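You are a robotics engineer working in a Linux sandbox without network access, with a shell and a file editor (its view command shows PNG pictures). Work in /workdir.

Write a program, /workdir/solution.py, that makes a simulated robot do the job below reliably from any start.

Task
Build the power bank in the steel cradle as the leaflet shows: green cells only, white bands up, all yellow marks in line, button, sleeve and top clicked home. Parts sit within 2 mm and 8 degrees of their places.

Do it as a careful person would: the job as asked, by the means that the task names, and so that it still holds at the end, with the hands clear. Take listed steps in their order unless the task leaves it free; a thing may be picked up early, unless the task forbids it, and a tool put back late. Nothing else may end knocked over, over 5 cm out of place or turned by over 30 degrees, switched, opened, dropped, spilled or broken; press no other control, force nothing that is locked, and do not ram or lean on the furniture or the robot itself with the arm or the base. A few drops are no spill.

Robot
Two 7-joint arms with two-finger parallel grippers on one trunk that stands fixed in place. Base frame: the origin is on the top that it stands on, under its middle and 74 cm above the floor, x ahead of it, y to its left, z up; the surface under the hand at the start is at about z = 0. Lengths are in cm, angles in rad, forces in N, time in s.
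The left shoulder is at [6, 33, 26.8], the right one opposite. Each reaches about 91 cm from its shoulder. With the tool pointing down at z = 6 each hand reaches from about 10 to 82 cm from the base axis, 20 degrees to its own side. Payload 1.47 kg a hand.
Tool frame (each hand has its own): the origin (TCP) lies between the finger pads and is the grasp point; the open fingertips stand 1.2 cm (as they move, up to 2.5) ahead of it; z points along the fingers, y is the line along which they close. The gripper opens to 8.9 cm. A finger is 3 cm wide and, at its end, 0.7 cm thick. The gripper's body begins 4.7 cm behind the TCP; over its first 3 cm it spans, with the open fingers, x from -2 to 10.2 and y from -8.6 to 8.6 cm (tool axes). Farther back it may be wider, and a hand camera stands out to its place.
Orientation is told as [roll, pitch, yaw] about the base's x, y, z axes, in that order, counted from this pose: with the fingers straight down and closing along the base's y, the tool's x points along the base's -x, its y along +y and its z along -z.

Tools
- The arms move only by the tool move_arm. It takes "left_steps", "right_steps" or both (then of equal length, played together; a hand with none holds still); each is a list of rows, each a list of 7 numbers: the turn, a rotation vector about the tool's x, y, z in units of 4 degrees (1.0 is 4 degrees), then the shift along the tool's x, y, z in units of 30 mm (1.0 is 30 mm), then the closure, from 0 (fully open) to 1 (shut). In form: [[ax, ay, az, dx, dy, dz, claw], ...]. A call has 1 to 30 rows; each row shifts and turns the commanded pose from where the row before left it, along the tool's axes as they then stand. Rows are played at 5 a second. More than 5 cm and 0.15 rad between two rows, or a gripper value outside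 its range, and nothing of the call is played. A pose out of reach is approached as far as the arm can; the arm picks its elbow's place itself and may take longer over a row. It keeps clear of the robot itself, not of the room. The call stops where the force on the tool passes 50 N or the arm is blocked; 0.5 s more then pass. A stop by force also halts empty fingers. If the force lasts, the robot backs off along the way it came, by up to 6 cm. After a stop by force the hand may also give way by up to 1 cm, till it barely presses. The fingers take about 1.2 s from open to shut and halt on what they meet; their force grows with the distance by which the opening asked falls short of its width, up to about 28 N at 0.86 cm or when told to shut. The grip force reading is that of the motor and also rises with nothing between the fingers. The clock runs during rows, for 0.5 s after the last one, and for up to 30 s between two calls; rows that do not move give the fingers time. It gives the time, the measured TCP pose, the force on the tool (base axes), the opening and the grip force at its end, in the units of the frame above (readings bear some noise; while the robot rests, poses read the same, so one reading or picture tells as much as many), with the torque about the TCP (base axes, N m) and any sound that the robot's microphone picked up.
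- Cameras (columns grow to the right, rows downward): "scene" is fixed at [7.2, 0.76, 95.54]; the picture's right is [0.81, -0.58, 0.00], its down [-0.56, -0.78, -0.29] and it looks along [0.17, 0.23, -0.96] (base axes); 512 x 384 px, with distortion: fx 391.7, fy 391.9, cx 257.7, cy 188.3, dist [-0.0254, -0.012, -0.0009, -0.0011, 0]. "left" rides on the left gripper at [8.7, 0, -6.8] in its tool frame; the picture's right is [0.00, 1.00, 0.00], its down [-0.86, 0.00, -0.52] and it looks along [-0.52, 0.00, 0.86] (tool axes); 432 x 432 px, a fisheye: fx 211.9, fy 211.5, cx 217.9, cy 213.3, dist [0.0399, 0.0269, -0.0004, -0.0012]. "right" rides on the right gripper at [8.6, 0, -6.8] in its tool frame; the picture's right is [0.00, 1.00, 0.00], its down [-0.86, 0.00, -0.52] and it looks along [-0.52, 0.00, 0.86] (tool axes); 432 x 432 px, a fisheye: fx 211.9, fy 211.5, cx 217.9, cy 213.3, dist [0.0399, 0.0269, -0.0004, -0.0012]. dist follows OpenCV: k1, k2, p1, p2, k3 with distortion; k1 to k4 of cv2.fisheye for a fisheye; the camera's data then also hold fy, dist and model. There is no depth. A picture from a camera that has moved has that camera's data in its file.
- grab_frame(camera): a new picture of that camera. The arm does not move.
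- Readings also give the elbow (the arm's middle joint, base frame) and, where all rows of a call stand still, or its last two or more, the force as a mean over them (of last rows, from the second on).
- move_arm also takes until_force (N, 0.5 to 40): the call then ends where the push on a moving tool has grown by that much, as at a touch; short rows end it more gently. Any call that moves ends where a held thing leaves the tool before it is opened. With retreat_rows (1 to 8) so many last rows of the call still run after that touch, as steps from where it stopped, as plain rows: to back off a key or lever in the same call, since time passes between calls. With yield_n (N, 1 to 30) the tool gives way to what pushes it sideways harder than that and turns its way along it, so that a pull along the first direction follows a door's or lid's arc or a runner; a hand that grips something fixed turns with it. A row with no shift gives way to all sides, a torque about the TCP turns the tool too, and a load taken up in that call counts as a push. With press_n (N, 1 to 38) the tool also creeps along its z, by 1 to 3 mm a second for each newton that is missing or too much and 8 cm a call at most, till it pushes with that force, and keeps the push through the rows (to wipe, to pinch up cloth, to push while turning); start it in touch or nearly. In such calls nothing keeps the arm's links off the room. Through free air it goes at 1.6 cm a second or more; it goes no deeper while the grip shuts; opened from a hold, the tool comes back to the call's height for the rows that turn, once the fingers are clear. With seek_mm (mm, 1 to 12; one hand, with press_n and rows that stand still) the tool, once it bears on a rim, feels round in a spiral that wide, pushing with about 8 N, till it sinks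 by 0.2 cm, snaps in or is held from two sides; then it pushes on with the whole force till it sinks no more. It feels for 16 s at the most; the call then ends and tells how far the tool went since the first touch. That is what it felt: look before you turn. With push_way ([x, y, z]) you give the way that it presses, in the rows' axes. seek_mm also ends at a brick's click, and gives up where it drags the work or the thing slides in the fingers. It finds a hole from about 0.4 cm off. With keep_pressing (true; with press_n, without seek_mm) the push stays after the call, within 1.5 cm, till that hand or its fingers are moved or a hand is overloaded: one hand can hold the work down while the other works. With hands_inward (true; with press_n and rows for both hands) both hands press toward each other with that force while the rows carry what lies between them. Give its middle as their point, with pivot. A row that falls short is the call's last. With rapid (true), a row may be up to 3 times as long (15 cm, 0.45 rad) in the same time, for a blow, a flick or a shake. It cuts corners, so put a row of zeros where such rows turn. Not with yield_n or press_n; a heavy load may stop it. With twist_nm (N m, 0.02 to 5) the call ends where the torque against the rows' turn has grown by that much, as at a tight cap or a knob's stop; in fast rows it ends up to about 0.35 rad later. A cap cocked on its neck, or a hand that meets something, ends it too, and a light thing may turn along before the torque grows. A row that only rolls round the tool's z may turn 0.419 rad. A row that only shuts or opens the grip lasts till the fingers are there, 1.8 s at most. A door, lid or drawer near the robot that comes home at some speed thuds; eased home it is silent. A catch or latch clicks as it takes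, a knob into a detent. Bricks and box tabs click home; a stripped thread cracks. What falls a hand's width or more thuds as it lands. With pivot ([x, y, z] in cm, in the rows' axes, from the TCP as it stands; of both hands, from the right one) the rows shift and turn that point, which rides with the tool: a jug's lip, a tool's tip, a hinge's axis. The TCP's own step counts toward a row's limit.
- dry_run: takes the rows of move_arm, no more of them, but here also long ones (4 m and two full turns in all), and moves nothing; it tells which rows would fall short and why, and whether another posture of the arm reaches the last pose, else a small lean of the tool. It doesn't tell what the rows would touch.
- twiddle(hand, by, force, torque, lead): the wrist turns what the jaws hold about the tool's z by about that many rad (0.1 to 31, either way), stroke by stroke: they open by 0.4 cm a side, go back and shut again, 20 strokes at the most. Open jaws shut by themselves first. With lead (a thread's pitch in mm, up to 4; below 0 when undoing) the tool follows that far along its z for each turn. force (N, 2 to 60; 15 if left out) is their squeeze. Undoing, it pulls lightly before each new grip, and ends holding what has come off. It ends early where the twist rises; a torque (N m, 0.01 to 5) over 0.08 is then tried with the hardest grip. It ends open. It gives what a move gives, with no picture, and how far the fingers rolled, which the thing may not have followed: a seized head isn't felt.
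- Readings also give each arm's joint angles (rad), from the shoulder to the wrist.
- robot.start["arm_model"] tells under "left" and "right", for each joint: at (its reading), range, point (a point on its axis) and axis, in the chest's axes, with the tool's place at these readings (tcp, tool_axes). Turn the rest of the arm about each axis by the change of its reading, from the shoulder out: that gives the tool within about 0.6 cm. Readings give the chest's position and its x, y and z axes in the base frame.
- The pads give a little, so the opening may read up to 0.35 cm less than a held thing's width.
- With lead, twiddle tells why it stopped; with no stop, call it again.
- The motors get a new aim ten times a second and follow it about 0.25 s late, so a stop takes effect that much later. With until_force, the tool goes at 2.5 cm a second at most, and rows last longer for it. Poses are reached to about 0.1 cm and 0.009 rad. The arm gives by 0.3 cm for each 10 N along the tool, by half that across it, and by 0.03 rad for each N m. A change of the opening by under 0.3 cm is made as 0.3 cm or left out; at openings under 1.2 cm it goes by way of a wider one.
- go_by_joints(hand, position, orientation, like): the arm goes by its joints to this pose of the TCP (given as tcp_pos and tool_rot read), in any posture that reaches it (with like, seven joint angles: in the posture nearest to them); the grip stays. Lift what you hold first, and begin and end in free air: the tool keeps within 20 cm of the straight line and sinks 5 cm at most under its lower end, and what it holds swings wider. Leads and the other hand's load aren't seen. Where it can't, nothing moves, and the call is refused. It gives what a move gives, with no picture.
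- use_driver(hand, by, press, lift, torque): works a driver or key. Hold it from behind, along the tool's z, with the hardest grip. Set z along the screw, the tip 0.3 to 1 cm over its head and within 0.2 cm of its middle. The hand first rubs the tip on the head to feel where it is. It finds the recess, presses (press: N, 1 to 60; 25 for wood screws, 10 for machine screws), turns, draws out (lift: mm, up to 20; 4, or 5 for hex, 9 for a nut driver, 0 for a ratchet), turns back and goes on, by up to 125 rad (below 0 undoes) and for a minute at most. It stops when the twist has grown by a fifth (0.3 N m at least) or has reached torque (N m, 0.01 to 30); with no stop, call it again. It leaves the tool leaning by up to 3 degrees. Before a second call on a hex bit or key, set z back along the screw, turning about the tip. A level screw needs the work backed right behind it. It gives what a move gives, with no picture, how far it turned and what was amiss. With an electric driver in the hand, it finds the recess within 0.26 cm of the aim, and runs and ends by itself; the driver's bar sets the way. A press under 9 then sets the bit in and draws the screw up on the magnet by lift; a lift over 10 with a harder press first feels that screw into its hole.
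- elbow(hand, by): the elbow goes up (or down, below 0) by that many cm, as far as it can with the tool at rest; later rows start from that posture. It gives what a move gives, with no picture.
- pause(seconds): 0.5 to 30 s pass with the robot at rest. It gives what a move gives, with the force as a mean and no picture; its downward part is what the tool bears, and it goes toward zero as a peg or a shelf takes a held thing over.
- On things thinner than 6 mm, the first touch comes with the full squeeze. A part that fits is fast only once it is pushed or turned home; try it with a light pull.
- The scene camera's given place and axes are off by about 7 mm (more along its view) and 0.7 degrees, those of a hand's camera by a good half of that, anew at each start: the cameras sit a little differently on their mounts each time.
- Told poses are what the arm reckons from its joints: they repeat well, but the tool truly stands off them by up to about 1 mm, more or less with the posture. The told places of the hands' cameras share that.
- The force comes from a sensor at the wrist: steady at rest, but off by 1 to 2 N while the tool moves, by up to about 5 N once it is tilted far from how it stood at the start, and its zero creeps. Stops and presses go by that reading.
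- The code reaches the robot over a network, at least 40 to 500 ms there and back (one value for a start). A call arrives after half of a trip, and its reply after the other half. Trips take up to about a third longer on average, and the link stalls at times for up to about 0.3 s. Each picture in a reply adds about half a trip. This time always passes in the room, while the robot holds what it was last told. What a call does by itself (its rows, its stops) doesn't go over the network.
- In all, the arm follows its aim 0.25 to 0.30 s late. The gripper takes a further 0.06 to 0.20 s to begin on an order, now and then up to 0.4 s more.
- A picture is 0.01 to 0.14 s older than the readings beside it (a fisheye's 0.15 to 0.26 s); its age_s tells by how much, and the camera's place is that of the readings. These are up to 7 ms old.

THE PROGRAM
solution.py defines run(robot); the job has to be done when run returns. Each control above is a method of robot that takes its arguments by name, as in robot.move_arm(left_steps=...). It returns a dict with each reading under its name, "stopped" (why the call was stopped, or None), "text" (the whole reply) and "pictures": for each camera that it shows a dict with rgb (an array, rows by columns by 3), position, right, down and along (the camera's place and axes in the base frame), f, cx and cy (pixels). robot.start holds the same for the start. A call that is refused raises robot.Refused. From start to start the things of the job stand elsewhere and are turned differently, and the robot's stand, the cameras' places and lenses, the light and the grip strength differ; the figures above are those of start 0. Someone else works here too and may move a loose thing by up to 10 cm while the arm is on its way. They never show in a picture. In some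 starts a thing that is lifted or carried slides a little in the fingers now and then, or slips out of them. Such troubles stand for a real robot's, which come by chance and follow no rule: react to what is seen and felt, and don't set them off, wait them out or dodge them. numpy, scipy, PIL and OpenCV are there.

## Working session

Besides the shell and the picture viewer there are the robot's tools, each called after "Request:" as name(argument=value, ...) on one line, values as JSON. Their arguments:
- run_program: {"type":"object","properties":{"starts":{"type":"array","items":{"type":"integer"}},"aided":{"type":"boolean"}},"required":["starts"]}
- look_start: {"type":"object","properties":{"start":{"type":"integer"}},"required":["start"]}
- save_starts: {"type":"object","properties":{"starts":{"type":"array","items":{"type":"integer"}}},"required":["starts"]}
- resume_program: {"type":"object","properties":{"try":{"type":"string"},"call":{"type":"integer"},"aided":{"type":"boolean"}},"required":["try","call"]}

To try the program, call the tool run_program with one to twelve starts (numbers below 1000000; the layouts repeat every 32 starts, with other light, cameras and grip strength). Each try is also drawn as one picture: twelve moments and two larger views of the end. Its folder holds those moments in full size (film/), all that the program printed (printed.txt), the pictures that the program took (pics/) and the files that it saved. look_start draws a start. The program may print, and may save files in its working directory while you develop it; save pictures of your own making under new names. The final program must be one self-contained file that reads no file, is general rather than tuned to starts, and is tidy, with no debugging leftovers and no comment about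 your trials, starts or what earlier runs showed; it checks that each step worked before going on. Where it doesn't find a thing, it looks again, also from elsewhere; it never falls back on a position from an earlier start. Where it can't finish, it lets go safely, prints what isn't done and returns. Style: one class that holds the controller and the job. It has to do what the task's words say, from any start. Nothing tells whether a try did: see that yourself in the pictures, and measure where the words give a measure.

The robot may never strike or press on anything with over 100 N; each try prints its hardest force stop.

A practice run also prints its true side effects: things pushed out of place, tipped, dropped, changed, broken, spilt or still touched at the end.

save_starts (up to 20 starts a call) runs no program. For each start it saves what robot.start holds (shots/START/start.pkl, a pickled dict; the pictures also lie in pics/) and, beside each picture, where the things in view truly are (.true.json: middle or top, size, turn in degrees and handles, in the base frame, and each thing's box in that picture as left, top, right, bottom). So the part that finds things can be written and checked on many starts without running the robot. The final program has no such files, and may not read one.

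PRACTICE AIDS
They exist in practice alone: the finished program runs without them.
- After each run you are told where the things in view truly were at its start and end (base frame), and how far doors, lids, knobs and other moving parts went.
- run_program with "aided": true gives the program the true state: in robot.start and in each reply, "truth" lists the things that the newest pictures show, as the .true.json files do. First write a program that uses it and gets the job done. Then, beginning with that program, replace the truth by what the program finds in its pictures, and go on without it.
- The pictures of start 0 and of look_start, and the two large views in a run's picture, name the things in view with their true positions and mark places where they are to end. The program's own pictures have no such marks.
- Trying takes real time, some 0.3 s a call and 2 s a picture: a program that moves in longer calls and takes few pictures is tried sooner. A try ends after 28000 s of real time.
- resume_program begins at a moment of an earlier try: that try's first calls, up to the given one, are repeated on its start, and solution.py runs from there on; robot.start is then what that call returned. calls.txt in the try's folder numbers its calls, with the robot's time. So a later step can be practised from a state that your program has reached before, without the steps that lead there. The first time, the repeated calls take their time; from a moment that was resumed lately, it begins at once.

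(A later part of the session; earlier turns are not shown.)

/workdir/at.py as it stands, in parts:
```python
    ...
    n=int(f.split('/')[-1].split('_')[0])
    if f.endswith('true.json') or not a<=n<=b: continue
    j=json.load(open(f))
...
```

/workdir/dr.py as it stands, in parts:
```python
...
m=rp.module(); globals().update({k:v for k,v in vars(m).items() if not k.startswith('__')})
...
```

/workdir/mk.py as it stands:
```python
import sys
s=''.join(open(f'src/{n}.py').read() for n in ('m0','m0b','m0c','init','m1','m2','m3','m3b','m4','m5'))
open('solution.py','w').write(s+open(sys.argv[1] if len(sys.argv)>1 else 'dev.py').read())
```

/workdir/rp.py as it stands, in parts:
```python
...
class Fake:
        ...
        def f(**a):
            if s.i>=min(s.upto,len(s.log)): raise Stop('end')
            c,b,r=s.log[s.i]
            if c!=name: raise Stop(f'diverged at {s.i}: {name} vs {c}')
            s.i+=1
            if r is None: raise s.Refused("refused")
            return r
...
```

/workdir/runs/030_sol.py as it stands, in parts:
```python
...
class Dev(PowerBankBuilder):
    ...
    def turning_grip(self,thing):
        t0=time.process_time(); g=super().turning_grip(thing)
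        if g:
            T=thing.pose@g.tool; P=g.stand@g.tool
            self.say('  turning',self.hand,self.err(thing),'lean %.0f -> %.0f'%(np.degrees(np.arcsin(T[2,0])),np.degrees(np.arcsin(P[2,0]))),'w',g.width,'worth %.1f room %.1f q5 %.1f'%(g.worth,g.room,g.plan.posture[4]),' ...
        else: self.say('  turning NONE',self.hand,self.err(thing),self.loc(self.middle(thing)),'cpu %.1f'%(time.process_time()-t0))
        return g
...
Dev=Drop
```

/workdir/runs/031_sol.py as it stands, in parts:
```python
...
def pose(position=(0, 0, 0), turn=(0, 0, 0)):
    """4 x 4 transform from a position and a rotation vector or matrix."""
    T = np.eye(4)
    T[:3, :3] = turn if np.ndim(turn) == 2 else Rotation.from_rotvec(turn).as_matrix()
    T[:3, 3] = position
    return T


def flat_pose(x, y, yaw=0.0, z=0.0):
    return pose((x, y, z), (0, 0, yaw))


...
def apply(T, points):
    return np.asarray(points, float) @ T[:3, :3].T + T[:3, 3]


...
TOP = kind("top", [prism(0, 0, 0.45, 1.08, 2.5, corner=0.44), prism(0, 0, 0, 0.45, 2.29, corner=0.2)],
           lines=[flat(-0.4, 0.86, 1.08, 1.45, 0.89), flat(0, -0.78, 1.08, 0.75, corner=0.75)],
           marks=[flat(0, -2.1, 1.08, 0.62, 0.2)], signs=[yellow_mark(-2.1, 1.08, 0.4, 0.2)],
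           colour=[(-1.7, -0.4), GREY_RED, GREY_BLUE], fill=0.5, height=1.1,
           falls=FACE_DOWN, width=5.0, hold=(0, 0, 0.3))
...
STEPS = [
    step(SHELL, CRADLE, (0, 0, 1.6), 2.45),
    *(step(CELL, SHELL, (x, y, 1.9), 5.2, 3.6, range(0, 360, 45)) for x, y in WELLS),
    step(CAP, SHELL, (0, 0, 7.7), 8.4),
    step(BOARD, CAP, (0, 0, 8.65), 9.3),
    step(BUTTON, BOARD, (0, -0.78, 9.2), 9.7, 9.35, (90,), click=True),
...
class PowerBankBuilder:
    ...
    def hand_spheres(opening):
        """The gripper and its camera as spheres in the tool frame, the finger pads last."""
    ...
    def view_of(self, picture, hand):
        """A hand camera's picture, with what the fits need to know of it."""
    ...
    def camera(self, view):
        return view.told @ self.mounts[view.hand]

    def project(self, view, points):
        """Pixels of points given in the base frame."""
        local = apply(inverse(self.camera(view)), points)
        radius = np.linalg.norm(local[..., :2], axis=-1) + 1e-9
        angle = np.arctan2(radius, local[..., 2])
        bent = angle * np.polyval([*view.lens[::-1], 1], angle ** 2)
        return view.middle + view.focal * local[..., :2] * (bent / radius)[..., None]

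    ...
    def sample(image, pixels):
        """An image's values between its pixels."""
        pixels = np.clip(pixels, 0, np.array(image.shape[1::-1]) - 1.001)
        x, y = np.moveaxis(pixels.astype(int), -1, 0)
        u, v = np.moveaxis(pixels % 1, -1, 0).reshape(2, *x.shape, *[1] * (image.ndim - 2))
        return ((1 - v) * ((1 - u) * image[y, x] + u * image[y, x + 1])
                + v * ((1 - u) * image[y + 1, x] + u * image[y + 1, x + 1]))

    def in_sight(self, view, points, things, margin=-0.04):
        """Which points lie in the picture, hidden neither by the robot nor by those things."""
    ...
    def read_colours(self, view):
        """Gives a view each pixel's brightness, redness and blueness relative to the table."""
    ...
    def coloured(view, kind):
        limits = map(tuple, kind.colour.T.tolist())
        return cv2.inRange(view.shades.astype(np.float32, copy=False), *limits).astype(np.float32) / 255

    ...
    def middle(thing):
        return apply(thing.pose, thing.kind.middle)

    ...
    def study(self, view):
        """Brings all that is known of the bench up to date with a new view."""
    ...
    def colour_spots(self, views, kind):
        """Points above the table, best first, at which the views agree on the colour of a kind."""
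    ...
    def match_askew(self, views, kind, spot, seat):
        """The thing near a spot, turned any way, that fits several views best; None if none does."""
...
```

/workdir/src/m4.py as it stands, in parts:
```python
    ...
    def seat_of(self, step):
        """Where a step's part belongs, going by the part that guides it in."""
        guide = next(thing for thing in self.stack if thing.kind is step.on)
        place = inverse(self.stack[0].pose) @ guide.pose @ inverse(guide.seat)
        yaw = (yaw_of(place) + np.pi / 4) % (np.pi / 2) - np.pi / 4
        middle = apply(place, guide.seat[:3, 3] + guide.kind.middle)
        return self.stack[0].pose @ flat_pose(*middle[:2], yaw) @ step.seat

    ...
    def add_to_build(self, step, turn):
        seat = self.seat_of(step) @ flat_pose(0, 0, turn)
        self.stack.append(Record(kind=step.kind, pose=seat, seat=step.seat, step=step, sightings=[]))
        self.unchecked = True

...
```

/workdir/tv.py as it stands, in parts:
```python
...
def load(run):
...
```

View /workdir/v/a.png

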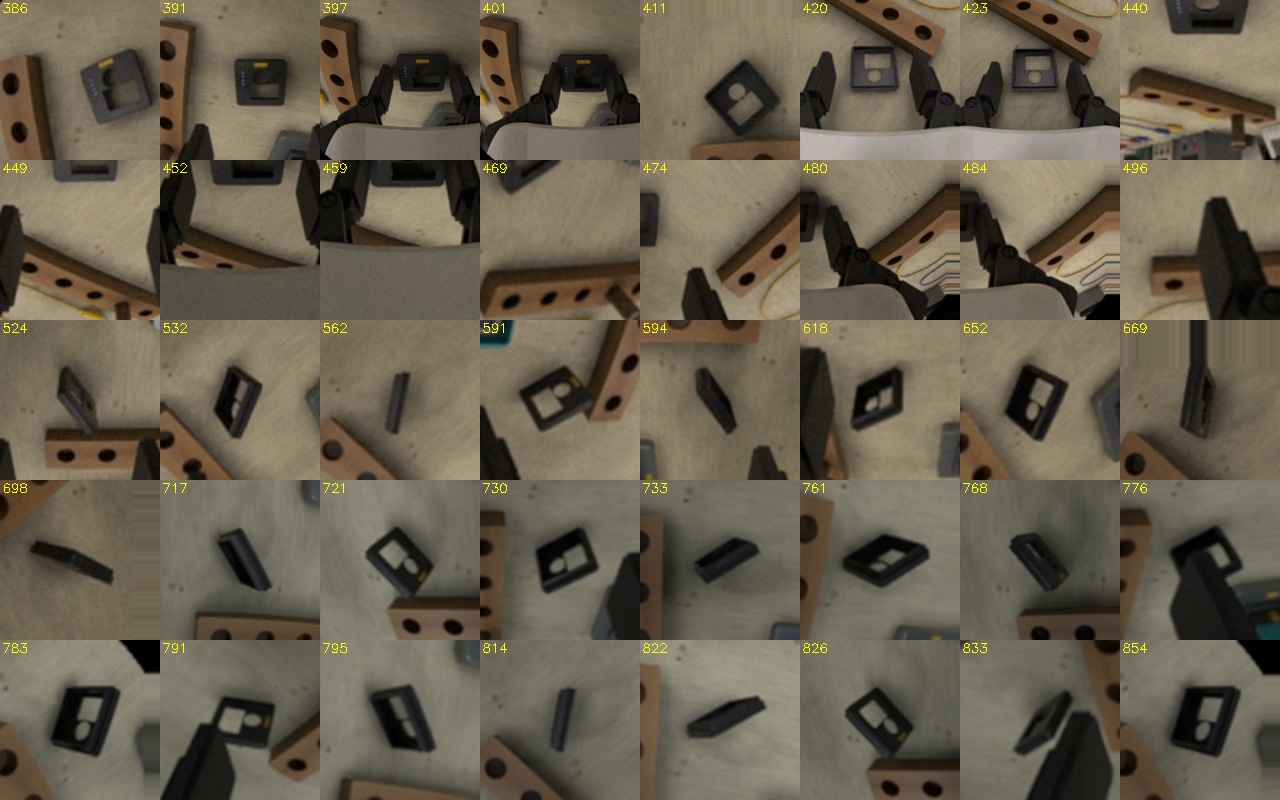

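```bash
cd /workdir && cat src/m2.py; cat rp.py | head -60; cat dr.py; cat tmp_seek.py
```

```text
    # ------------------------------------------------------------------ pictures

    def view_of(self, picture, hand):
        """A hand camera's picture, with what the fits need to know of it."""
        axes = np.transpose([picture["right"], picture["down"], picture["along"]])
        rgb = cv2.GaussianBlur(picture["rgb"].astype(np.float32), (0, 0), 0.7)
        robot = np.vstack([self.body_spheres("left"), self.body_spheres("right"),
                           *(beads(*capsule) for capsule in MAST_CAPSULES)])
        robot = robot[np.linalg.norm(robot[:, :3] - picture["position"], axis=1) > robot[:, 3] + 2]
        view = Record(hand=hand, rgb=rgb, size=np.array(rgb.shape[1::-1]), robot=robot,
                      lens=picture["dist"],
                      told=pose(picture["position"], Rotation.from_matrix(axes).as_matrix()),
                      focal=np.array([picture["f"], picture["fy"]]),
                      middle=np.array([picture["cx"], picture["cy"]]))
        gx, gy = cv2.Sobel(rgb, -1, 1, 0) / 8, cv2.Sobel(rgb, -1, 0, 1) / 8
        slopes = np.array([np.linalg.norm(gx * np.cos(a) + gy * np.sin(a), axis=2)
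                           for a in np.arange(8, dtype=np.float32) * np.float32(np.pi / 8)])
        usual = cv2.GaussianBlur(slopes.max(0), (0, 0), 2.5) + 2 * np.median(slopes.max(0))
        view.edges = np.clip((slopes - np.roll(slopes, 4, 0)) / usual, 0, 1).astype(np.float16)
        return view

    def camera(self, view):
        return view.told @ self.mounts[view.hand]

    def project(self, view, points):
        """Pixels of points given in the base frame."""
        local = apply(inverse(self.camera(view)), points)
        radius = np.linalg.norm(local[..., :2], axis=-1) + 1e-9
        angle = np.arctan2(radius, local[..., 2])
        bent = angle * np.polyval([*view.lens[::-1], 1], angle ** 2)
        return view.middle + view.focal * local[..., :2] * (bent / radius)[..., None]

    @staticmethod
    def sample(image, pixels):
        """An image's values between its pixels."""
        pixels = np.clip(pixels, 0, np.array(image.shape[1::-1]) - 1.001)
        x, y = np.moveaxis(pixels.astype(int), -1, 0)
        u, v = np.moveaxis(pixels % 1, -1, 0).reshape(2, *x.shape, *[1] * (image.ndim - 2))
        return ((1 - v) * ((1 - u) * image[y, x] + u * image[y, x + 1])
                + v * ((1 - u) * image[y + 1, x] + u * image[y + 1, x + 1]))

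    def in_sight(self, view, points, things, margin=-0.04):
        """Which points lie in the picture, hidden neither by the robot nor by those things."""
        eye, pixels = self.camera(view)[:3, 3], self.project(view, points)
        seen = ((pixels > 4) & (pixels < view.size - 5)).all(1)
        angles = (pixels - view.middle) / view.focal
        seen &= (np.linalg.norm(angles, axis=1) < 1.12) & (angles[:, 1] < 0.62)  # lens rim, palm
        ways, centres = points[seen] - eye, view.robot[:, :3] - eye
        dots, squares = ways @ centres.T, (ways ** 2).sum(1, keepdims=True)
        share = np.clip(dots / squares, 0, 1)
        gaps = (centres ** 2).sum(1) - 2 * share * dots + share ** 2 * squares
        clear = (gaps > (1.12 * view.robot[:, 3] + 0.06) ** 2).all(1)
        for thing in things:
            into = inverse(thing.pose)
            for solid in thing.kind.solids:
                outside = solid.normals @ apply(into, eye) - solid.limits - margin
                rates = ways @ (solid.normals @ into[:3, :3]).T + 1e-12
                enter = np.where(rates < 0, -outside / rates, 0).max(1)
                clear &= enter > np.where(rates > 0, -outside / rates, 1).min(1)
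        seen[seen] = clear
        return seen

    def edges_of(self, view, thing):
        """Points on a thing's edges as this view has them, and the way each edge runs."""
        eye, kind = apply(inverse(thing.pose), self.camera(view)[:3, 3]), thing.kind
        points, ways = [], []
        for shape in kind.shapes:
            for z in {shape.high, shape.low if shape.half[2] > 0.1 else shape.high}:
                points.append(np.insert(shape.outline, 2, z, axis=1))
                ways.append(np.insert(shape.along, 2, 0, axis=1))
            heights = np.arange(shape.low + 0.15, shape.high - 0.1, 0.25)
            bearing = np.angle((shape.ring - eye[:2]) @ [1, 1j] / ((shape.middle - eye) @ [1, 1j, 0]))
            if np.ptp(bearing) < 2.5:
                for side in shape.ring[[bearing.argmin(), bearing.argmax()]]:
                    points.append(np.c_[np.tile(side, (len(heights), 1)), heights])
                    ways.append(np.tile(UP, (len(heights), 1)))
        return apply(thing.pose, np.vstack(points)), np.vstack(ways) @ thing.pose[:3, :3].T

    def shown_edges(self, view, things, others):
        """The visible edge points of things, and the direction across each edge in the picture."""
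        points, ways = (np.vstack(x) for x in zip(*(self.edges_of(view, t) for t in things)))
        seen = self.in_sight(view, points, [*things, *others])
        points, ways = points[seen], ways[seen]
        across = (self.project(view, points + 0.01 * ways) - self.project(view, points))[:, ::-1]
        return points, across * [1, -1] / (np.linalg.norm(across, axis=1, keepdims=True) + 1e-12)

    def pixel_rates(self, view, points, frame):
        """How the pixels of points change as the points shift along and turn about a frame."""
        pixels, axes = self.project(view, points), frame[:3, :3].T
        moves = [*axes, *(np.cross(axis, points - frame[:3, 3]) for axis in axes)]
        return np.stack([self.project(view, points + 1e-4 * m) - pixels for m in moves], -1) / 1e-4

    def find_edges(self, view, pixels, across, reach):
        """How far across from each pixel the picture has an edge, and how clear that is (0..1)."""
        steps = np.arange(-4, 4.1, 0.5)
        spots = pixels[:, None] + steps[:, None] * across[:, None]
        along = across[:, None, ::-1] * [1, -1]
        profile = sum(self.sample(view.rgb, spots + k * along) for k in (-1.2, 0, 1.2)) / 3
        slope = np.linalg.norm(profile[:, 2:] - profile[:, :-2], axis=2)
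        before, at, after = slope[:, :-2], slope[:, 1:-1], slope[:, 2:]
        peaks = (at > before) & (at >= after) & (at > 0.3 * slope.max(1, keepdims=True))
        offsets = steps[2:-2] + 0.25 * (after - before) / np.maximum(2 * at - before - after, 1e-6)
        best = (peaks * at * np.exp(-0.5 * (offsets / reach) ** 2)).argmax(1)
        chosen = np.arange(len(pixels)), best
        found = peaks[chosen]
        return np.where(found, offsets[chosen], 0), found * np.clip(at[chosen] / 8 - 0.4, 0, 1)

    def fit(self, view, things, frame, spread, others=()):
        """Moves things as one, about a frame and within a spread, till their edges fit the view.

        Returns the move, the share of edge points that the picture bears out, and those points.
        """
        total, prior = np.zeros(6), np.diag(1 / np.square(spread))
        for reach in (2.0, 1.5, 1.0, 1.0, 0.8):
            move = frame @ pose(total[:3], total[3:]) @ inverse(frame)
            moved = [Record(kind=t.kind, pose=move @ t.pose) for t in things]
            points, across = self.shown_edges(view, moved, others)
            if len(points) < 10:
                return None
            pixels = self.project(view, points)
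            offsets, clear = self.find_edges(view, pixels, across, reach)
            rates = np.einsum("ni,nij->nj", across, self.pixel_rates(view, points, move @ frame))
            step, left = np.zeros(6), offsets
            for _ in range(3):
                weights = clear / (1 + (1.5 * left / reach) ** 2) ** 2
                normal = rates.T * weights @ rates
                step = np.linalg.solve(normal + prior, rates.T * weights @ offsets - prior @ total)
                left = offsets - rates @ step
            total += step
        move = frame @ pose(total[:3], total[3:]) @ inverse(frame)
        return Record(view=view, move=move, change=total, across=across, weights=weights,
                      pixels=pixels + offsets[:, None] * across, count=len(points),
                      points=apply(inverse(moved[0].pose), points),
                      support=np.mean(np.minimum(2 * clear, 1) * (np.abs(left) < 0.8)))

    def adjust(self, things):
        """Corrects the cameras' mounts and the things' places so that all sightings agree."""
        hands = list(self.mounts)
        size = 6 * len(hands) + 3 * len(things)
        for scale in (3.0, 1.5, 0.8, 0.6):
            normal, pull = 1e-3 * np.eye(size), np.zeros(size)
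            for i, mount in enumerate(self.mounts.values()):
                own = np.arange(6 * i, 6 * i + 6)
                normal[own, own] = 1 / MOUNT_SPREAD ** 2
                pull[own] = -np.r_[mount[:3, 3], turn_between(np.eye(4), mount)] / MOUNT_SPREAD ** 2
            for i, thing in enumerate(things):
                for seen in thing.sightings:
                    view, points = seen.view, apply(thing.pose, seen.points)
                    offsets = ((seen.pixels - self.project(view, points)) * seen.across).sum(1)
                    rates = np.concatenate([
                        -self.pixel_rates(view, points, self.camera(view)),
                        self.pixel_rates(view, points, pose(thing.pose[:3, 3]))[..., [0, 1, 5]]], 2)
                    rates = np.einsum("ni,nij->nj", seen.across, rates)
                    weights = seen.weights / (1 + (offsets / scale) ** 2) * min(1, 60 / seen.count)
                    own = np.r_[6 * hands.index(view.hand) + np.arange(6),
                                6 * len(hands) + 3 * i + np.arange(3)]
                    normal[np.ix_(own, own)] += rates.T * weights @ rates
                    pull[own] += rates.T * weights @ offsets
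            step = np.linalg.solve(normal, pull)
            for hand, change in zip(hands, step[:6 * len(hands)].reshape(-1, 6)):
                self.mounts[hand] = self.mounts[hand] @ pose(change[:3], change[3:])
            for thing, (x, y, yaw) in zip(things, step[6 * len(hands):].reshape(-1, 3)):
                turned = flat_pose(0, 0, yaw * (not thing.kind.round or thing.pose[2, 2] ** 2 < 0.5))
                thing.pose = pose(thing.pose[:3, 3] + (x, y, 0), (turned @ thing.pose)[:3, :3])
import os; os.environ['OMP_NUM_THREADS']='1'; os.environ['OPENBLAS_NUM_THREADS']='1'
import pickle,time,sys,glob,importlib.util
import numpy as np,cv2
cv2.setNumThreads(1); np.set_printoptions(precision=2,suppress=True,linewidth=200)
def module(path='solution.py'):
    spec=importlib.util.spec_from_file_location('sol',path); m=importlib.util.module_from_spec(spec); sys.modules['sol']=m; spec.loader.exec_module(m); m.time=time; return m
class Stop(Exception): pass
class Fake:
    class Refused(Exception): pass
    def __init__(s,start,log,upto): s.start=start; s.log=log; s.i=0; s.upto=upto
    def __getattr__(s,name):
        def f(**a):
            if s.i>=min(s.upto,len(s.log)): raise Stop('end')
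            c,b,r=s.log[s.i]
            if c!=name: raise Stop(f'diverged at {s.i}: {name} vs {c}')
            s.i+=1
            if r is None: raise s.Refused("refused")
            return r
        return f
def logof(run): return pickle.load(open(glob.glob(f'runs/*{run}*/log.pkl')[-1],'rb'))
def replay(run,upto=9999,path='solution.py',quiet=True,hook=None):
    m=module(path); start,log=logof(run); j=m.Dev(Fake(start,log,upto))
    if quiet: j.say=lambda *a:None
    if hook: hook(m,j)
    try: j.build()
    except Stop as e: print('stop:',e)
    return m,j
def crop(rgb,uv,half=None,size=300,gamma=.7,dots=True):
    c=((uv.max(0)+uv.min(0))/2); h=half or np.ptp(uv,axis=0).max()/2+14; z=size/(2*h)
    M=np.array([[z,0,size/2-z*c[0]],[0,z,size/2-z*c[1]]],float)
    im=cv2.warpAffine((255*(np.clip(rgb,0,255)/255.)**gamma).astype(np.uint8),M,(size,size),flags=cv2.INTER_CUBIC)
    if dots:
        for p in uv@M[:,:2].T+M[:,2]: cv2.circle(im,(int(p[0]*8),int(p[1]*8)),8,(255,0,0),-1,shift=3)
    return im
def overlay(j,v,things,others=(),**k):
    P,a=j.shown_edges(v,things,others)
    if not len(P): P=np.array([j.middle(things[0])])
    return crop(v.rgb,j.project(v,P),**k)
def sheet(ims,n,name='v/a.png'):
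    ims=ims+[ims[0]*0]*(-len(ims)%n); cv2.imwrite(name,np.vstack([np.hstack(ims[i:i+n]) for i in range(0,len(ims),n)])[...,::-1])
def label(im,s): cv2.putText(im,s,(3,14),0,.45,(255,255,0),1); return im
import rp,pickle,glob,numpy as np,cv2
m=rp.module(); globals().update({k:v for k,v in vars(m).items() if not k.startswith('__')})
KN={k.name:k for k in PARTS+[CRADLE,BENCH,LEAFLET]}
def extract():
    """small case files: state+picture per view"""
    import os; os.makedirs('cases',exist_ok=True)
    for run in sorted(glob.glob('runs/0*/log.pkl')):
        d=run[:-8]; name=d[5:].replace('_start','_')
        if int(name[:3])<28 or glob.glob(f'cases/{name}_*'): continue
        drops=pickle.load(open(d+'/drops.pkl','rb')) if os.path.exists(d+'/drops.pkl') else []
        L=open(d+'/dev.txt').read().split('\n'); dumps=pickle.load(open(d+'/dumps.pkl','rb')); extra=[]
        for i,l in enumerate(L):
            if 'slipped' in l and not drops and any('is to be seen' in x for x in L[i:]) and not any('slipped' in x for x in L[i+1:]):
                extra.append((int(L[i-1].split(' p')[1].split(']')[0]),l.split()[2]))
        if not drops and not extra: continue
        start,log=pickle.load(open(run,'rb')); st=dict(start); pics=[]
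        for c,a,r in log:
            if r is None: continue
            st.update(r)
            if c=='grab_frame': pics.append(({k:v for k,v in st.items() if k not in('pictures','text')},a['camera'],r['pictures'][a['camera']]))
        for p,k in extra:
            ps=list(range(p+1,min(p+9,len(pics)+1))); seen=[t for q in ps for t in pics[q-1][0]['truth'] if m.NAMES.get(t['name'])==k]
            du=dumps[-1] if dumps else None
            T=[t for q in pics for t in q[0]['truth'] if t['name']=='steel cradle'][0]; C=flat_pose(*T['centre'][:2],np.radians(T['yaw']))
            mount=du['mount'] if du else pose([float(x) for x in L[-2].split('[')[-1].strip(']').split()])
            drops.append(dict(k=0 if k=='shell' else 9,pics=ps,truth=seen[0] if seen else None,fell=C,mount=mount,stack=du['stack'] if du else [('cradle',C,np.eye(4))],others=[o for o in du['others'] if o[0]!=k] if du else [('bench',C)]))
        for x in drops:
            x['views']=[pics[p-1] for p in x['pics']]; x['start']={k:v for k,v in start.items() if k!='pictures'}
            pickle.dump(x,open(f"cases/{name}_{x['pics'][-1]}.pkl",'wb'))
def case(f):
    x=pickle.load(open(f,'rb')); j=m.Dev(rp.Fake(x['start'],[],0)); j.say=lambda *a:None
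    j.stack=[Record(kind=KN[k],pose=T,seat=s,sightings=[]) for k,T,s in x['stack']]; kind=STEPS[x['k']].kind; t=x['truth']
    for s in j.stack[1:]: s.step=min(STEPS,key=lambda q:np.abs(q.seat-s.seat).sum()); s.seat=s.step.seat
    O=[Record(kind=KN[k],pose=T,sightings=[1,1],misses=0,perched=False) for k,T in x['others']]
    j.fixtures=[o for o in O if o.kind in (BENCH,LEAFLET)]
    j.loose=[o for o in O if o.kind not in (BENCH,LEAFLET) and not(t and o.kind is kind and np.linalg.norm(j.middle(o)-t['centre'])<1.5)]
    views=[]
    for st,h,pic in x['views']:
        j.state.update(st); j.hand=h; j.mounts[h]=x['mount']; v=j.view_of(pic,h); j.read_colours(v); views.append(v)
    return j,views,STEPS[x['k']],t
if __name__=='__main__':
    extract(); ims=[]
    for f in sorted(glob.glob('cases/*')):
        j,views,step,t=case(f); print(f,step.kind.name,t and (j.loc(t['centre']),t['tilt']))
        if t and any(s in f for s in ('3008_90','3033_83','3034_258','3036_63','3037_115','3062','3047','3035_103')):
            c=np.array(t['centre']); vs=sorted(views,key=lambda v:np.linalg.norm(j.camera(v)[:3,3]-c)+99*(not j.in_sight(v,c[None],[])[0]))[:3]
            for v in vs: ims.append(rp.label(rp.crop(v.rgb,j.project(v,c[None]),half=1500/np.linalg.norm(j.camera(v)[:3,3]-c),size=220,dots=False),f[10:-4]))
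    rp.sheet(ims,6)
from dr import *
import sys,time
ODD='3011_17 3027_17 3055_17 3062_16 3047_81 3044_79 3050_53 3034_146 3036_63 3033_62 3033_83 3034_258 3008_90 3037_115 3035_103'.split()
ims=[]; A=sys.argv[1:]
F=[f for f in sorted(glob.glob('cases/*')) if any(o in f for o in (A[1:] or ODD))][int(A[0])::2]
for f in F:
    j,views,step,t=case(f); c=np.array(t['centre']); kind=step.kind; j.truth=[t]
    vs=[v for v in views if j.in_sight(v,c[None]+UP*.5,[])[0]]; vs=sorted(vs,key=lambda v:np.linalg.norm(j.camera(v)[:3,3]-c))[:3]
    print(f[6:-4],kind.name,j.loc(c),t['tilt'],len(vs)); it=iter(vs)
    def lf(*a):
        v=next(it,None); j.views.append(v); return v is not None
    j.look_for=lf; j.say=lambda *a:print('   ',*a); n=len(j.loose)
    j.loose=[x for x in j.loose if x.kind is not kind or kind is CELL]; j.lacking=lambda:[kind]; t0=time.process_time()
    j.seek(step,c+(1,1,0)); r=[x for x in j.loose if x.perched]
    if r:
        r=r[0]; print('  =>',j.err(r),'margin %.1f'%r.margin,'in',j.fallen_in(r),'%.0fs'%(time.process_time()-t0))
        ims+=[rp.label(rp.overlay(j,v,[r],[o for o in j.others(r) if o.kind is not kind],size=200),f[10:-4]) for v in (vs+vs)[:3]]
    else: print('  => NONE')
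rp.sheet(ims,9,'v/a%s.png'%A[0])
```

```bash
cd /workdir && cat > pc.py <<'E'
from dr import *
import json,time
START=pickle.load(open(sorted(glob.glob('cases/*'))[0],'rb'))['start']
def files(d): return {int(f.split('/')[-1].split('_')[0]):f for f in sorted(glob.glob(d+'/pics/*.json')) if 'scene' not in f and 'true' not in f and '000_' not in f}
def view(j,f,opening=7.0):
    p=json.load(open(f)); p['rgb']=cv2.imread(f[:-4]+'png')[...,::-1].copy(); hand='left' if 'left' in f else 'right'
    R=np.array([p['right'],p['down'],p['along']]).T; Rt=Rotation.from_matrix(R@np.array([[0,1,0],[-.86,0,-.52],[-.52,0,.86]])).as_matrix()
    T=pose(np.array(p['position'])-Rt@[8.7,0,-6.8],Rt); g=np.vstack(j.hand_spheres(opening)); g[:,:3]=apply(T,g[:,:3])
    j.body_spheres=lambda h,posture=None:g; j.hand=hand; v=j.view_of(p,hand); v.tool=T; v.n=int(f.split('/')[-1].split('_')[0]); return v
def begin(d,count=6):
    j=m.Dev(rp.Fake(START,[],0)); j.say=lambda *a:None; j.truth=[]; F=files(d)
    for n in sorted(F)[:count]: j.study(view(j,F[n]))
    return j,F
def built(j,k):
    j.stack=j.stack[:1]
    for s in STEPS[:k]: j.add_to_build(s,0)
    j.loose=[]; j.step=STEPS[k]; j.landmarks=[]
E
cat > t1.py <<'E'
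from pc import *
j,F=begin('runs/032_start5038',8); print(j.mounts['left'][:3,3]); built(j,9); c=np.array([40.7,31.4,2.5])
vs=[view(j,F[n]) for n in sorted(F) if 500<n<700]
for v in vs: j.read_colours(v)
print(len(vs)); 
for k in range(20,len(vs),10): print([p.round(1) for p in j.colour_spots(vs[k-20:k],TOP)[:4]])
near=[v for v in vs if np.linalg.norm(j.camera(v)[:3,3]-c)<28 and j.in_sight(v,c[None],[])[0]]
T=pose(c)@flat_pose(0,0,np.radians(-23))@pose(turn=(0,np.pi/2,0))@pose(-TOP.middle)
for v in near:
    P=j.project(v,apply(T,TOP.inner)); s=j.sample(v.shades,P); print(v.n,np.percentile(s,[15,50,85],axis=0).T.round(2).tolist(),j.sample(j.coloured(v,TOP),P).mean().round(2))
for k in (0,3,6):
    t0=time.time(); r=j.match_askew(near[k:k+3],TOP,c+(.5,.3,.3),j.seat_of(STEPS[9])); print(r and (r.quality,j.middle(r),r.pose[:3,2]),time.time()-t0)
E
python3 mk.py && python3 t1.py
```

```text
[ 0.09  0.1  -0.39]
51
[array([56.9, -3.4,  5.7]), array([18.7, 45.9, 11.1]), array([53.1,  2.2,  7.5]), array([40.4, 31. ,  4.5])]
[array([55.6, -3.8,  8.1]), array([20.4, 45.9, 10.5]), array([37.4, 61.1, 11.7]), array([40.4, 31. ,  4.5])]
[array([56.4, -3.8,  6.3]), array([52.7, 28.9,  3.3]), array([50.5, -5.5, 12.3]), array([59. , 34.4,  2.7])]
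[array([60.3, 64.5,  2.1]), array([49.3, 74.7,  2.7]), array([49.3, 71.3,  5.7]), array([53.5,  3.4,  8.1])]
524 [[-1.05, -0.81, -0.69], [-0.04, -0.02, -0.0], [0.03, 0.1, 0.18]] 0.76
532 [[-2.22, -1.11, -0.28], [-0.05, -0.02, 0.0], [0.04, 0.09, 0.18]] 0.36
562 [[-1.15, -0.88, -0.77], [-0.07, -0.05, -0.03], [0.09, 0.14, 0.17]] 0.9
594 [[-1.45, -1.34, -1.2], [-0.07, -0.04, -0.01], [0.07, 0.12, 0.15]] 0.84
607 [[-1.99, -1.19, -0.05], [-0.05, -0.01, 0.0], [0.02, 0.06, 0.15]] 0.27
642 [[-2.11, -1.28, -0.11], [-0.03, -0.01, 0.01], [0.01, 0.04, 0.16]] 0.22
652 [[-2.01, -1.12, -0.09], [-0.07, -0.02, 0.0], [-0.01, 0.04, 0.15]] 0.24
669 [[-1.65, -1.24, -0.98], [-0.05, -0.01, 0.02], [-0.02, 0.05, 0.15]] 0.37
698 [[-1.51, -1.09, -0.63], [-0.04, -0.01, 0.01], [-0.02, 0.03, 0.13]] 0.37
(np.float64(0.7520836526480238), array([40.77, 31.31,  2.29]), array([ 0.98, -0.18,  0.04])) 19.61236071586609
(np.float64(0.5161104921158736), array([40.97, 31.34,  3.73]), array([ 0.94, -0.17,  0.3 ])) 20.19750714302063
(np.float64(0.6135813725196136), array([40.68, 31.25,  2.67]), array([ 0.99, -0.12, -0.07])) 19.405067443847656
```

```bash
cd /workdir && cat > seq.py <<'E'
"""python3 seq.py DIR first last [step]: the middle of each picture, with the tool's place"""
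import sys,glob,json,numpy as np,cv2
d=sys.argv[1]; a,b=int(sys.argv[2]),int(sys.argv[3]); out=[]
for f in sorted(glob.glob(d+'/pics/*.json'),key=lambda f:int(f.split('/')[-1].split('_')[0])):
    n=int(f.split('/')[-1].split('_')[0])
    if f.endswith('true.json') or not a<=n<=b: continue
    j=json.load(open(f))
    if j.get('model')!='fisheye': continue
    R=np.array([j['right'],j['down'],j['along']]).T; Rt=R@np.array([[0,1,0],[-.86,0,-.52],[-.52,0,.86]]); tcp=np.array(j['position'])-Rt@[8.7,0,-6.8]
    if tcp[2]>float(sys.argv[4]) if len(sys.argv)>4 else 0: continue
    im=cv2.resize(cv2.imread(f[:-4]+'png')[120:320,118:318],(160,160),interpolation=cv2.INTER_AREA)
    cv2.putText(im,'%d %.0f,%.0f,%.1f'%(n,*tcp),(2,12),0,0.42,(0,255,255),1); out.append(im)
print(len(out))
if len(out)>48: out=[out[int(i)] for i in np.linspace(0,len(out)-1,48)]
out+=[0*out[0]]*(-len(out)%8)
cv2.imwrite('v/a.png',np.vstack([np.hstack(out[i:i+8]) for i in range(0,len(out),8)]))
E
python3 seq.py runs/032_start5037 500 1400 14.5
```

```text
61
```

View /workdir/v/a.png

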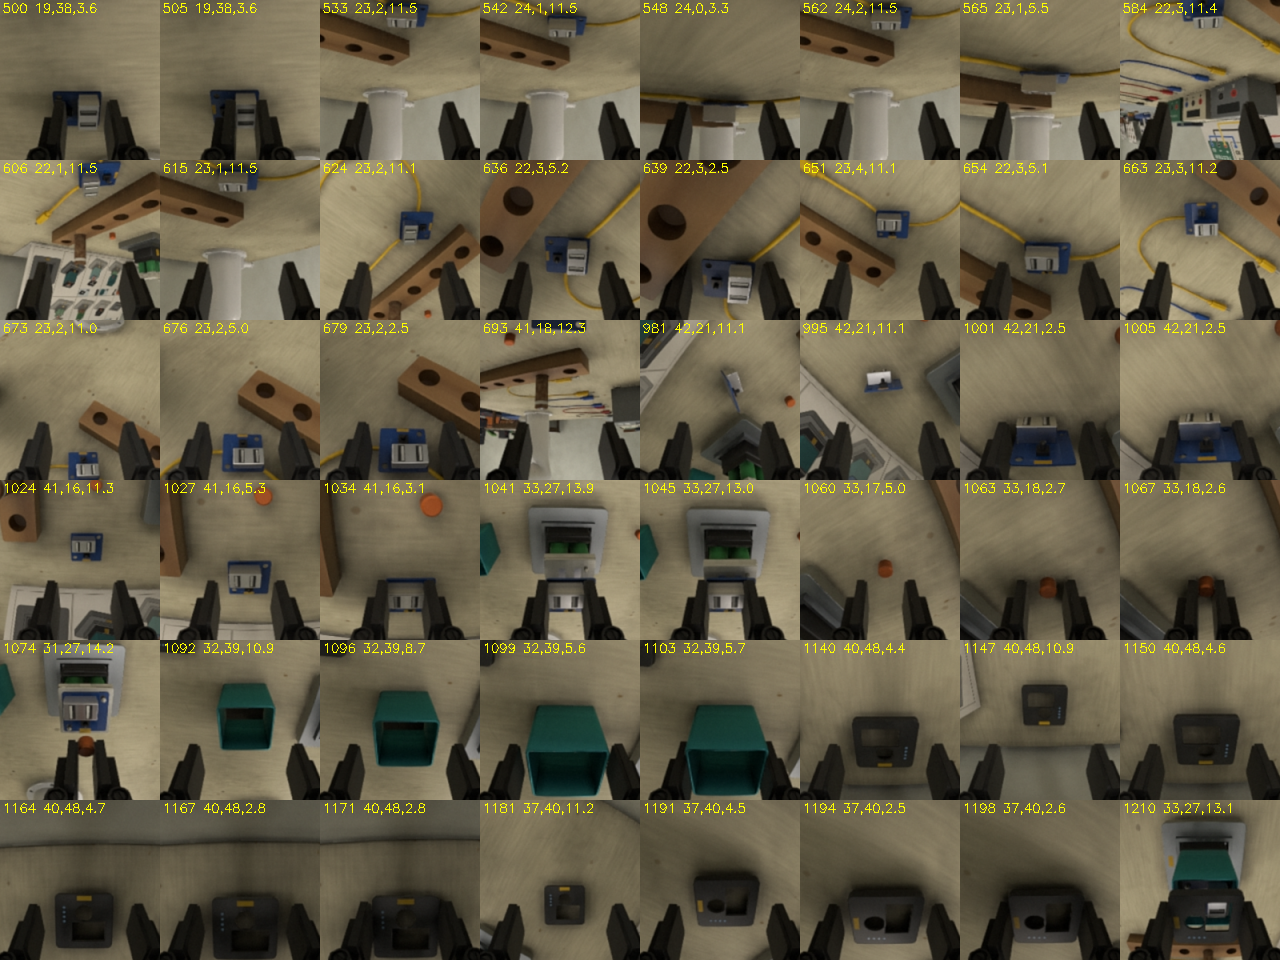

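```bash
cd /workdir && python3 at.py runs/032_start5044 26.8 42 9.7 4 330 1500 19
```

```text
69
```

View /workdir/v/a.png

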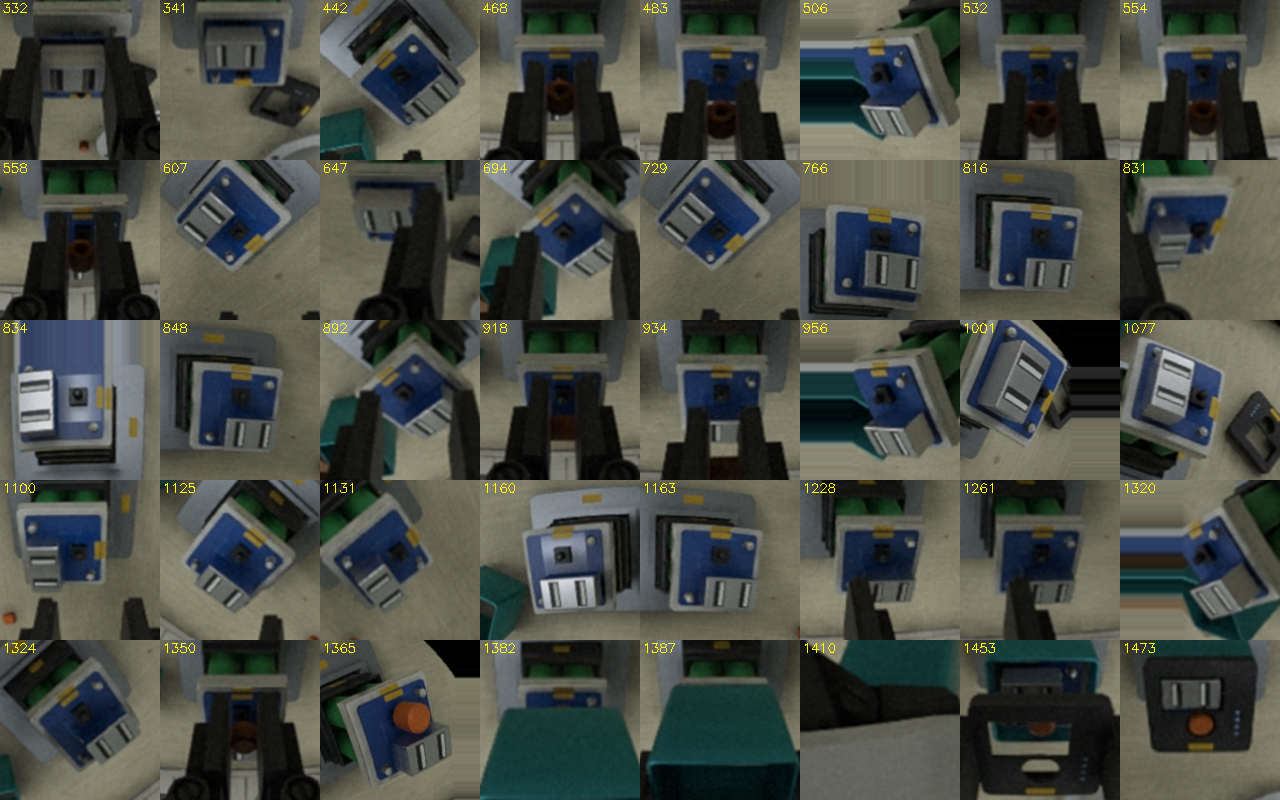

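```bash
cd /workdir && python3 - <<'E'
import glob,json,numpy as np,cv2
d='runs/032_start5044'; out=[]
for f in sorted(glob.glob(d+'/pics/*.json'),key=lambda f:int(f.split('/')[-1].split('_')[0])):
    n=int(f.split('/')[-1].split('_')[0])
    if not (341<n<=470 or 484<n<532 or 560<n<606): continue
    j=json.load(open(f)); R=np.array([j['right'],j['down'],j['along']]).T; Rt=R@np.array([[0,1,0],[-.86,0,-.52],[-.52,0,.86]]); tcp=np.array(j['position'])-Rt@[8.7,0,-6.8]
    im=cv2.imread(f[:-4]+'png'); L=np.log(cv2.GaussianBlur(im,(0,0),1).astype(float)+8); o=cv2.GaussianBlur(((L[...,2]-L[...,1]>0.45)&(L[...,1]-L[...,0]>0.2)).astype(np.float32),(0,0),5)
    yy,xx=np.mgrid[:432,:432]; o*=np.exp(-((xx-218)**2+(yy-230)**2)/2/70**2); v,u=np.unravel_index(o.argmax(),o.shape)
    im=cv2.resize(cv2.getRectSubPix(im,(64,64),(float(u),float(v))),(160,160),interpolation=cv2.INTER_CUBIC); im=(255*(im/255.)**.7).astype(np.uint8)
    cv2.putText(im,'%d %.0f,%.0f,%.1f'%(n,*tcp),(2,12),0,0.42,(0,255,255),1); cv2.putText(im,'lean %.0f'%np.degrees(np.arcsin(Rt[2,0])),(2,155),0,0.42,(0,255,255),1); out.append(im)
out=out[:48]; out+=[0*out[0]]*(-len(out)%8)
cv2.imwrite('v/a.png',np.vstack([np.hstack(out[i:i+8]) for i in range(0,len(out),8)]))
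E
```

```text
(no output)
```

View /workdir/v/a.png

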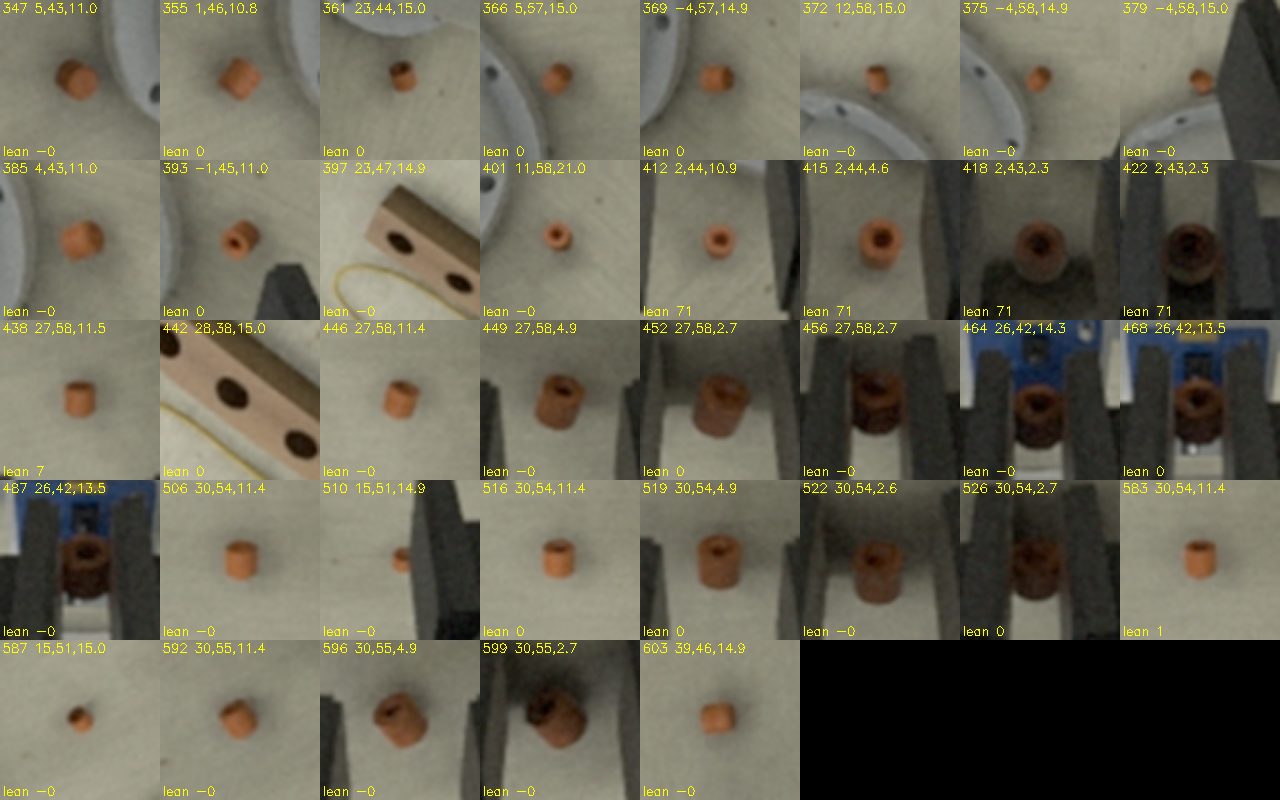

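```bash
cd /workdir && python3 at.py runs/032_start5045 32.6 27 9.7 5 415 600 30; tail -62 runs/032_start5045/calls.txt | awk '{printf "%s:%s ", $1, substr($4,1,4)}'
```

```text
18
418:move 419:move 420:paus 421:grab 422:move 423:go_b 424:go_b 425:move 426:move 427:move 428:move 429:paus 430:move 431:paus 432:grab 433:go_b 434:paus 435:grab 436:move 437:go_b 438:paus 439:grab 440:move 441:paus 442:grab 443:move 444:paus 445:grab 446:move 447:move 448:paus 449:grab 450:move 451:go_b 452:go_b 453:go_b 454:move 455:move 456:paus 457:grab 458:move 459:move 460:paus 461:grab 462:move 463:move 464:move 465:move 466:move 467:move 468:move 469:move 470:move 471:move 472:move 473:move 474:move 475:move 476:paus 477:grab 478:go_b 479:go_b 
```

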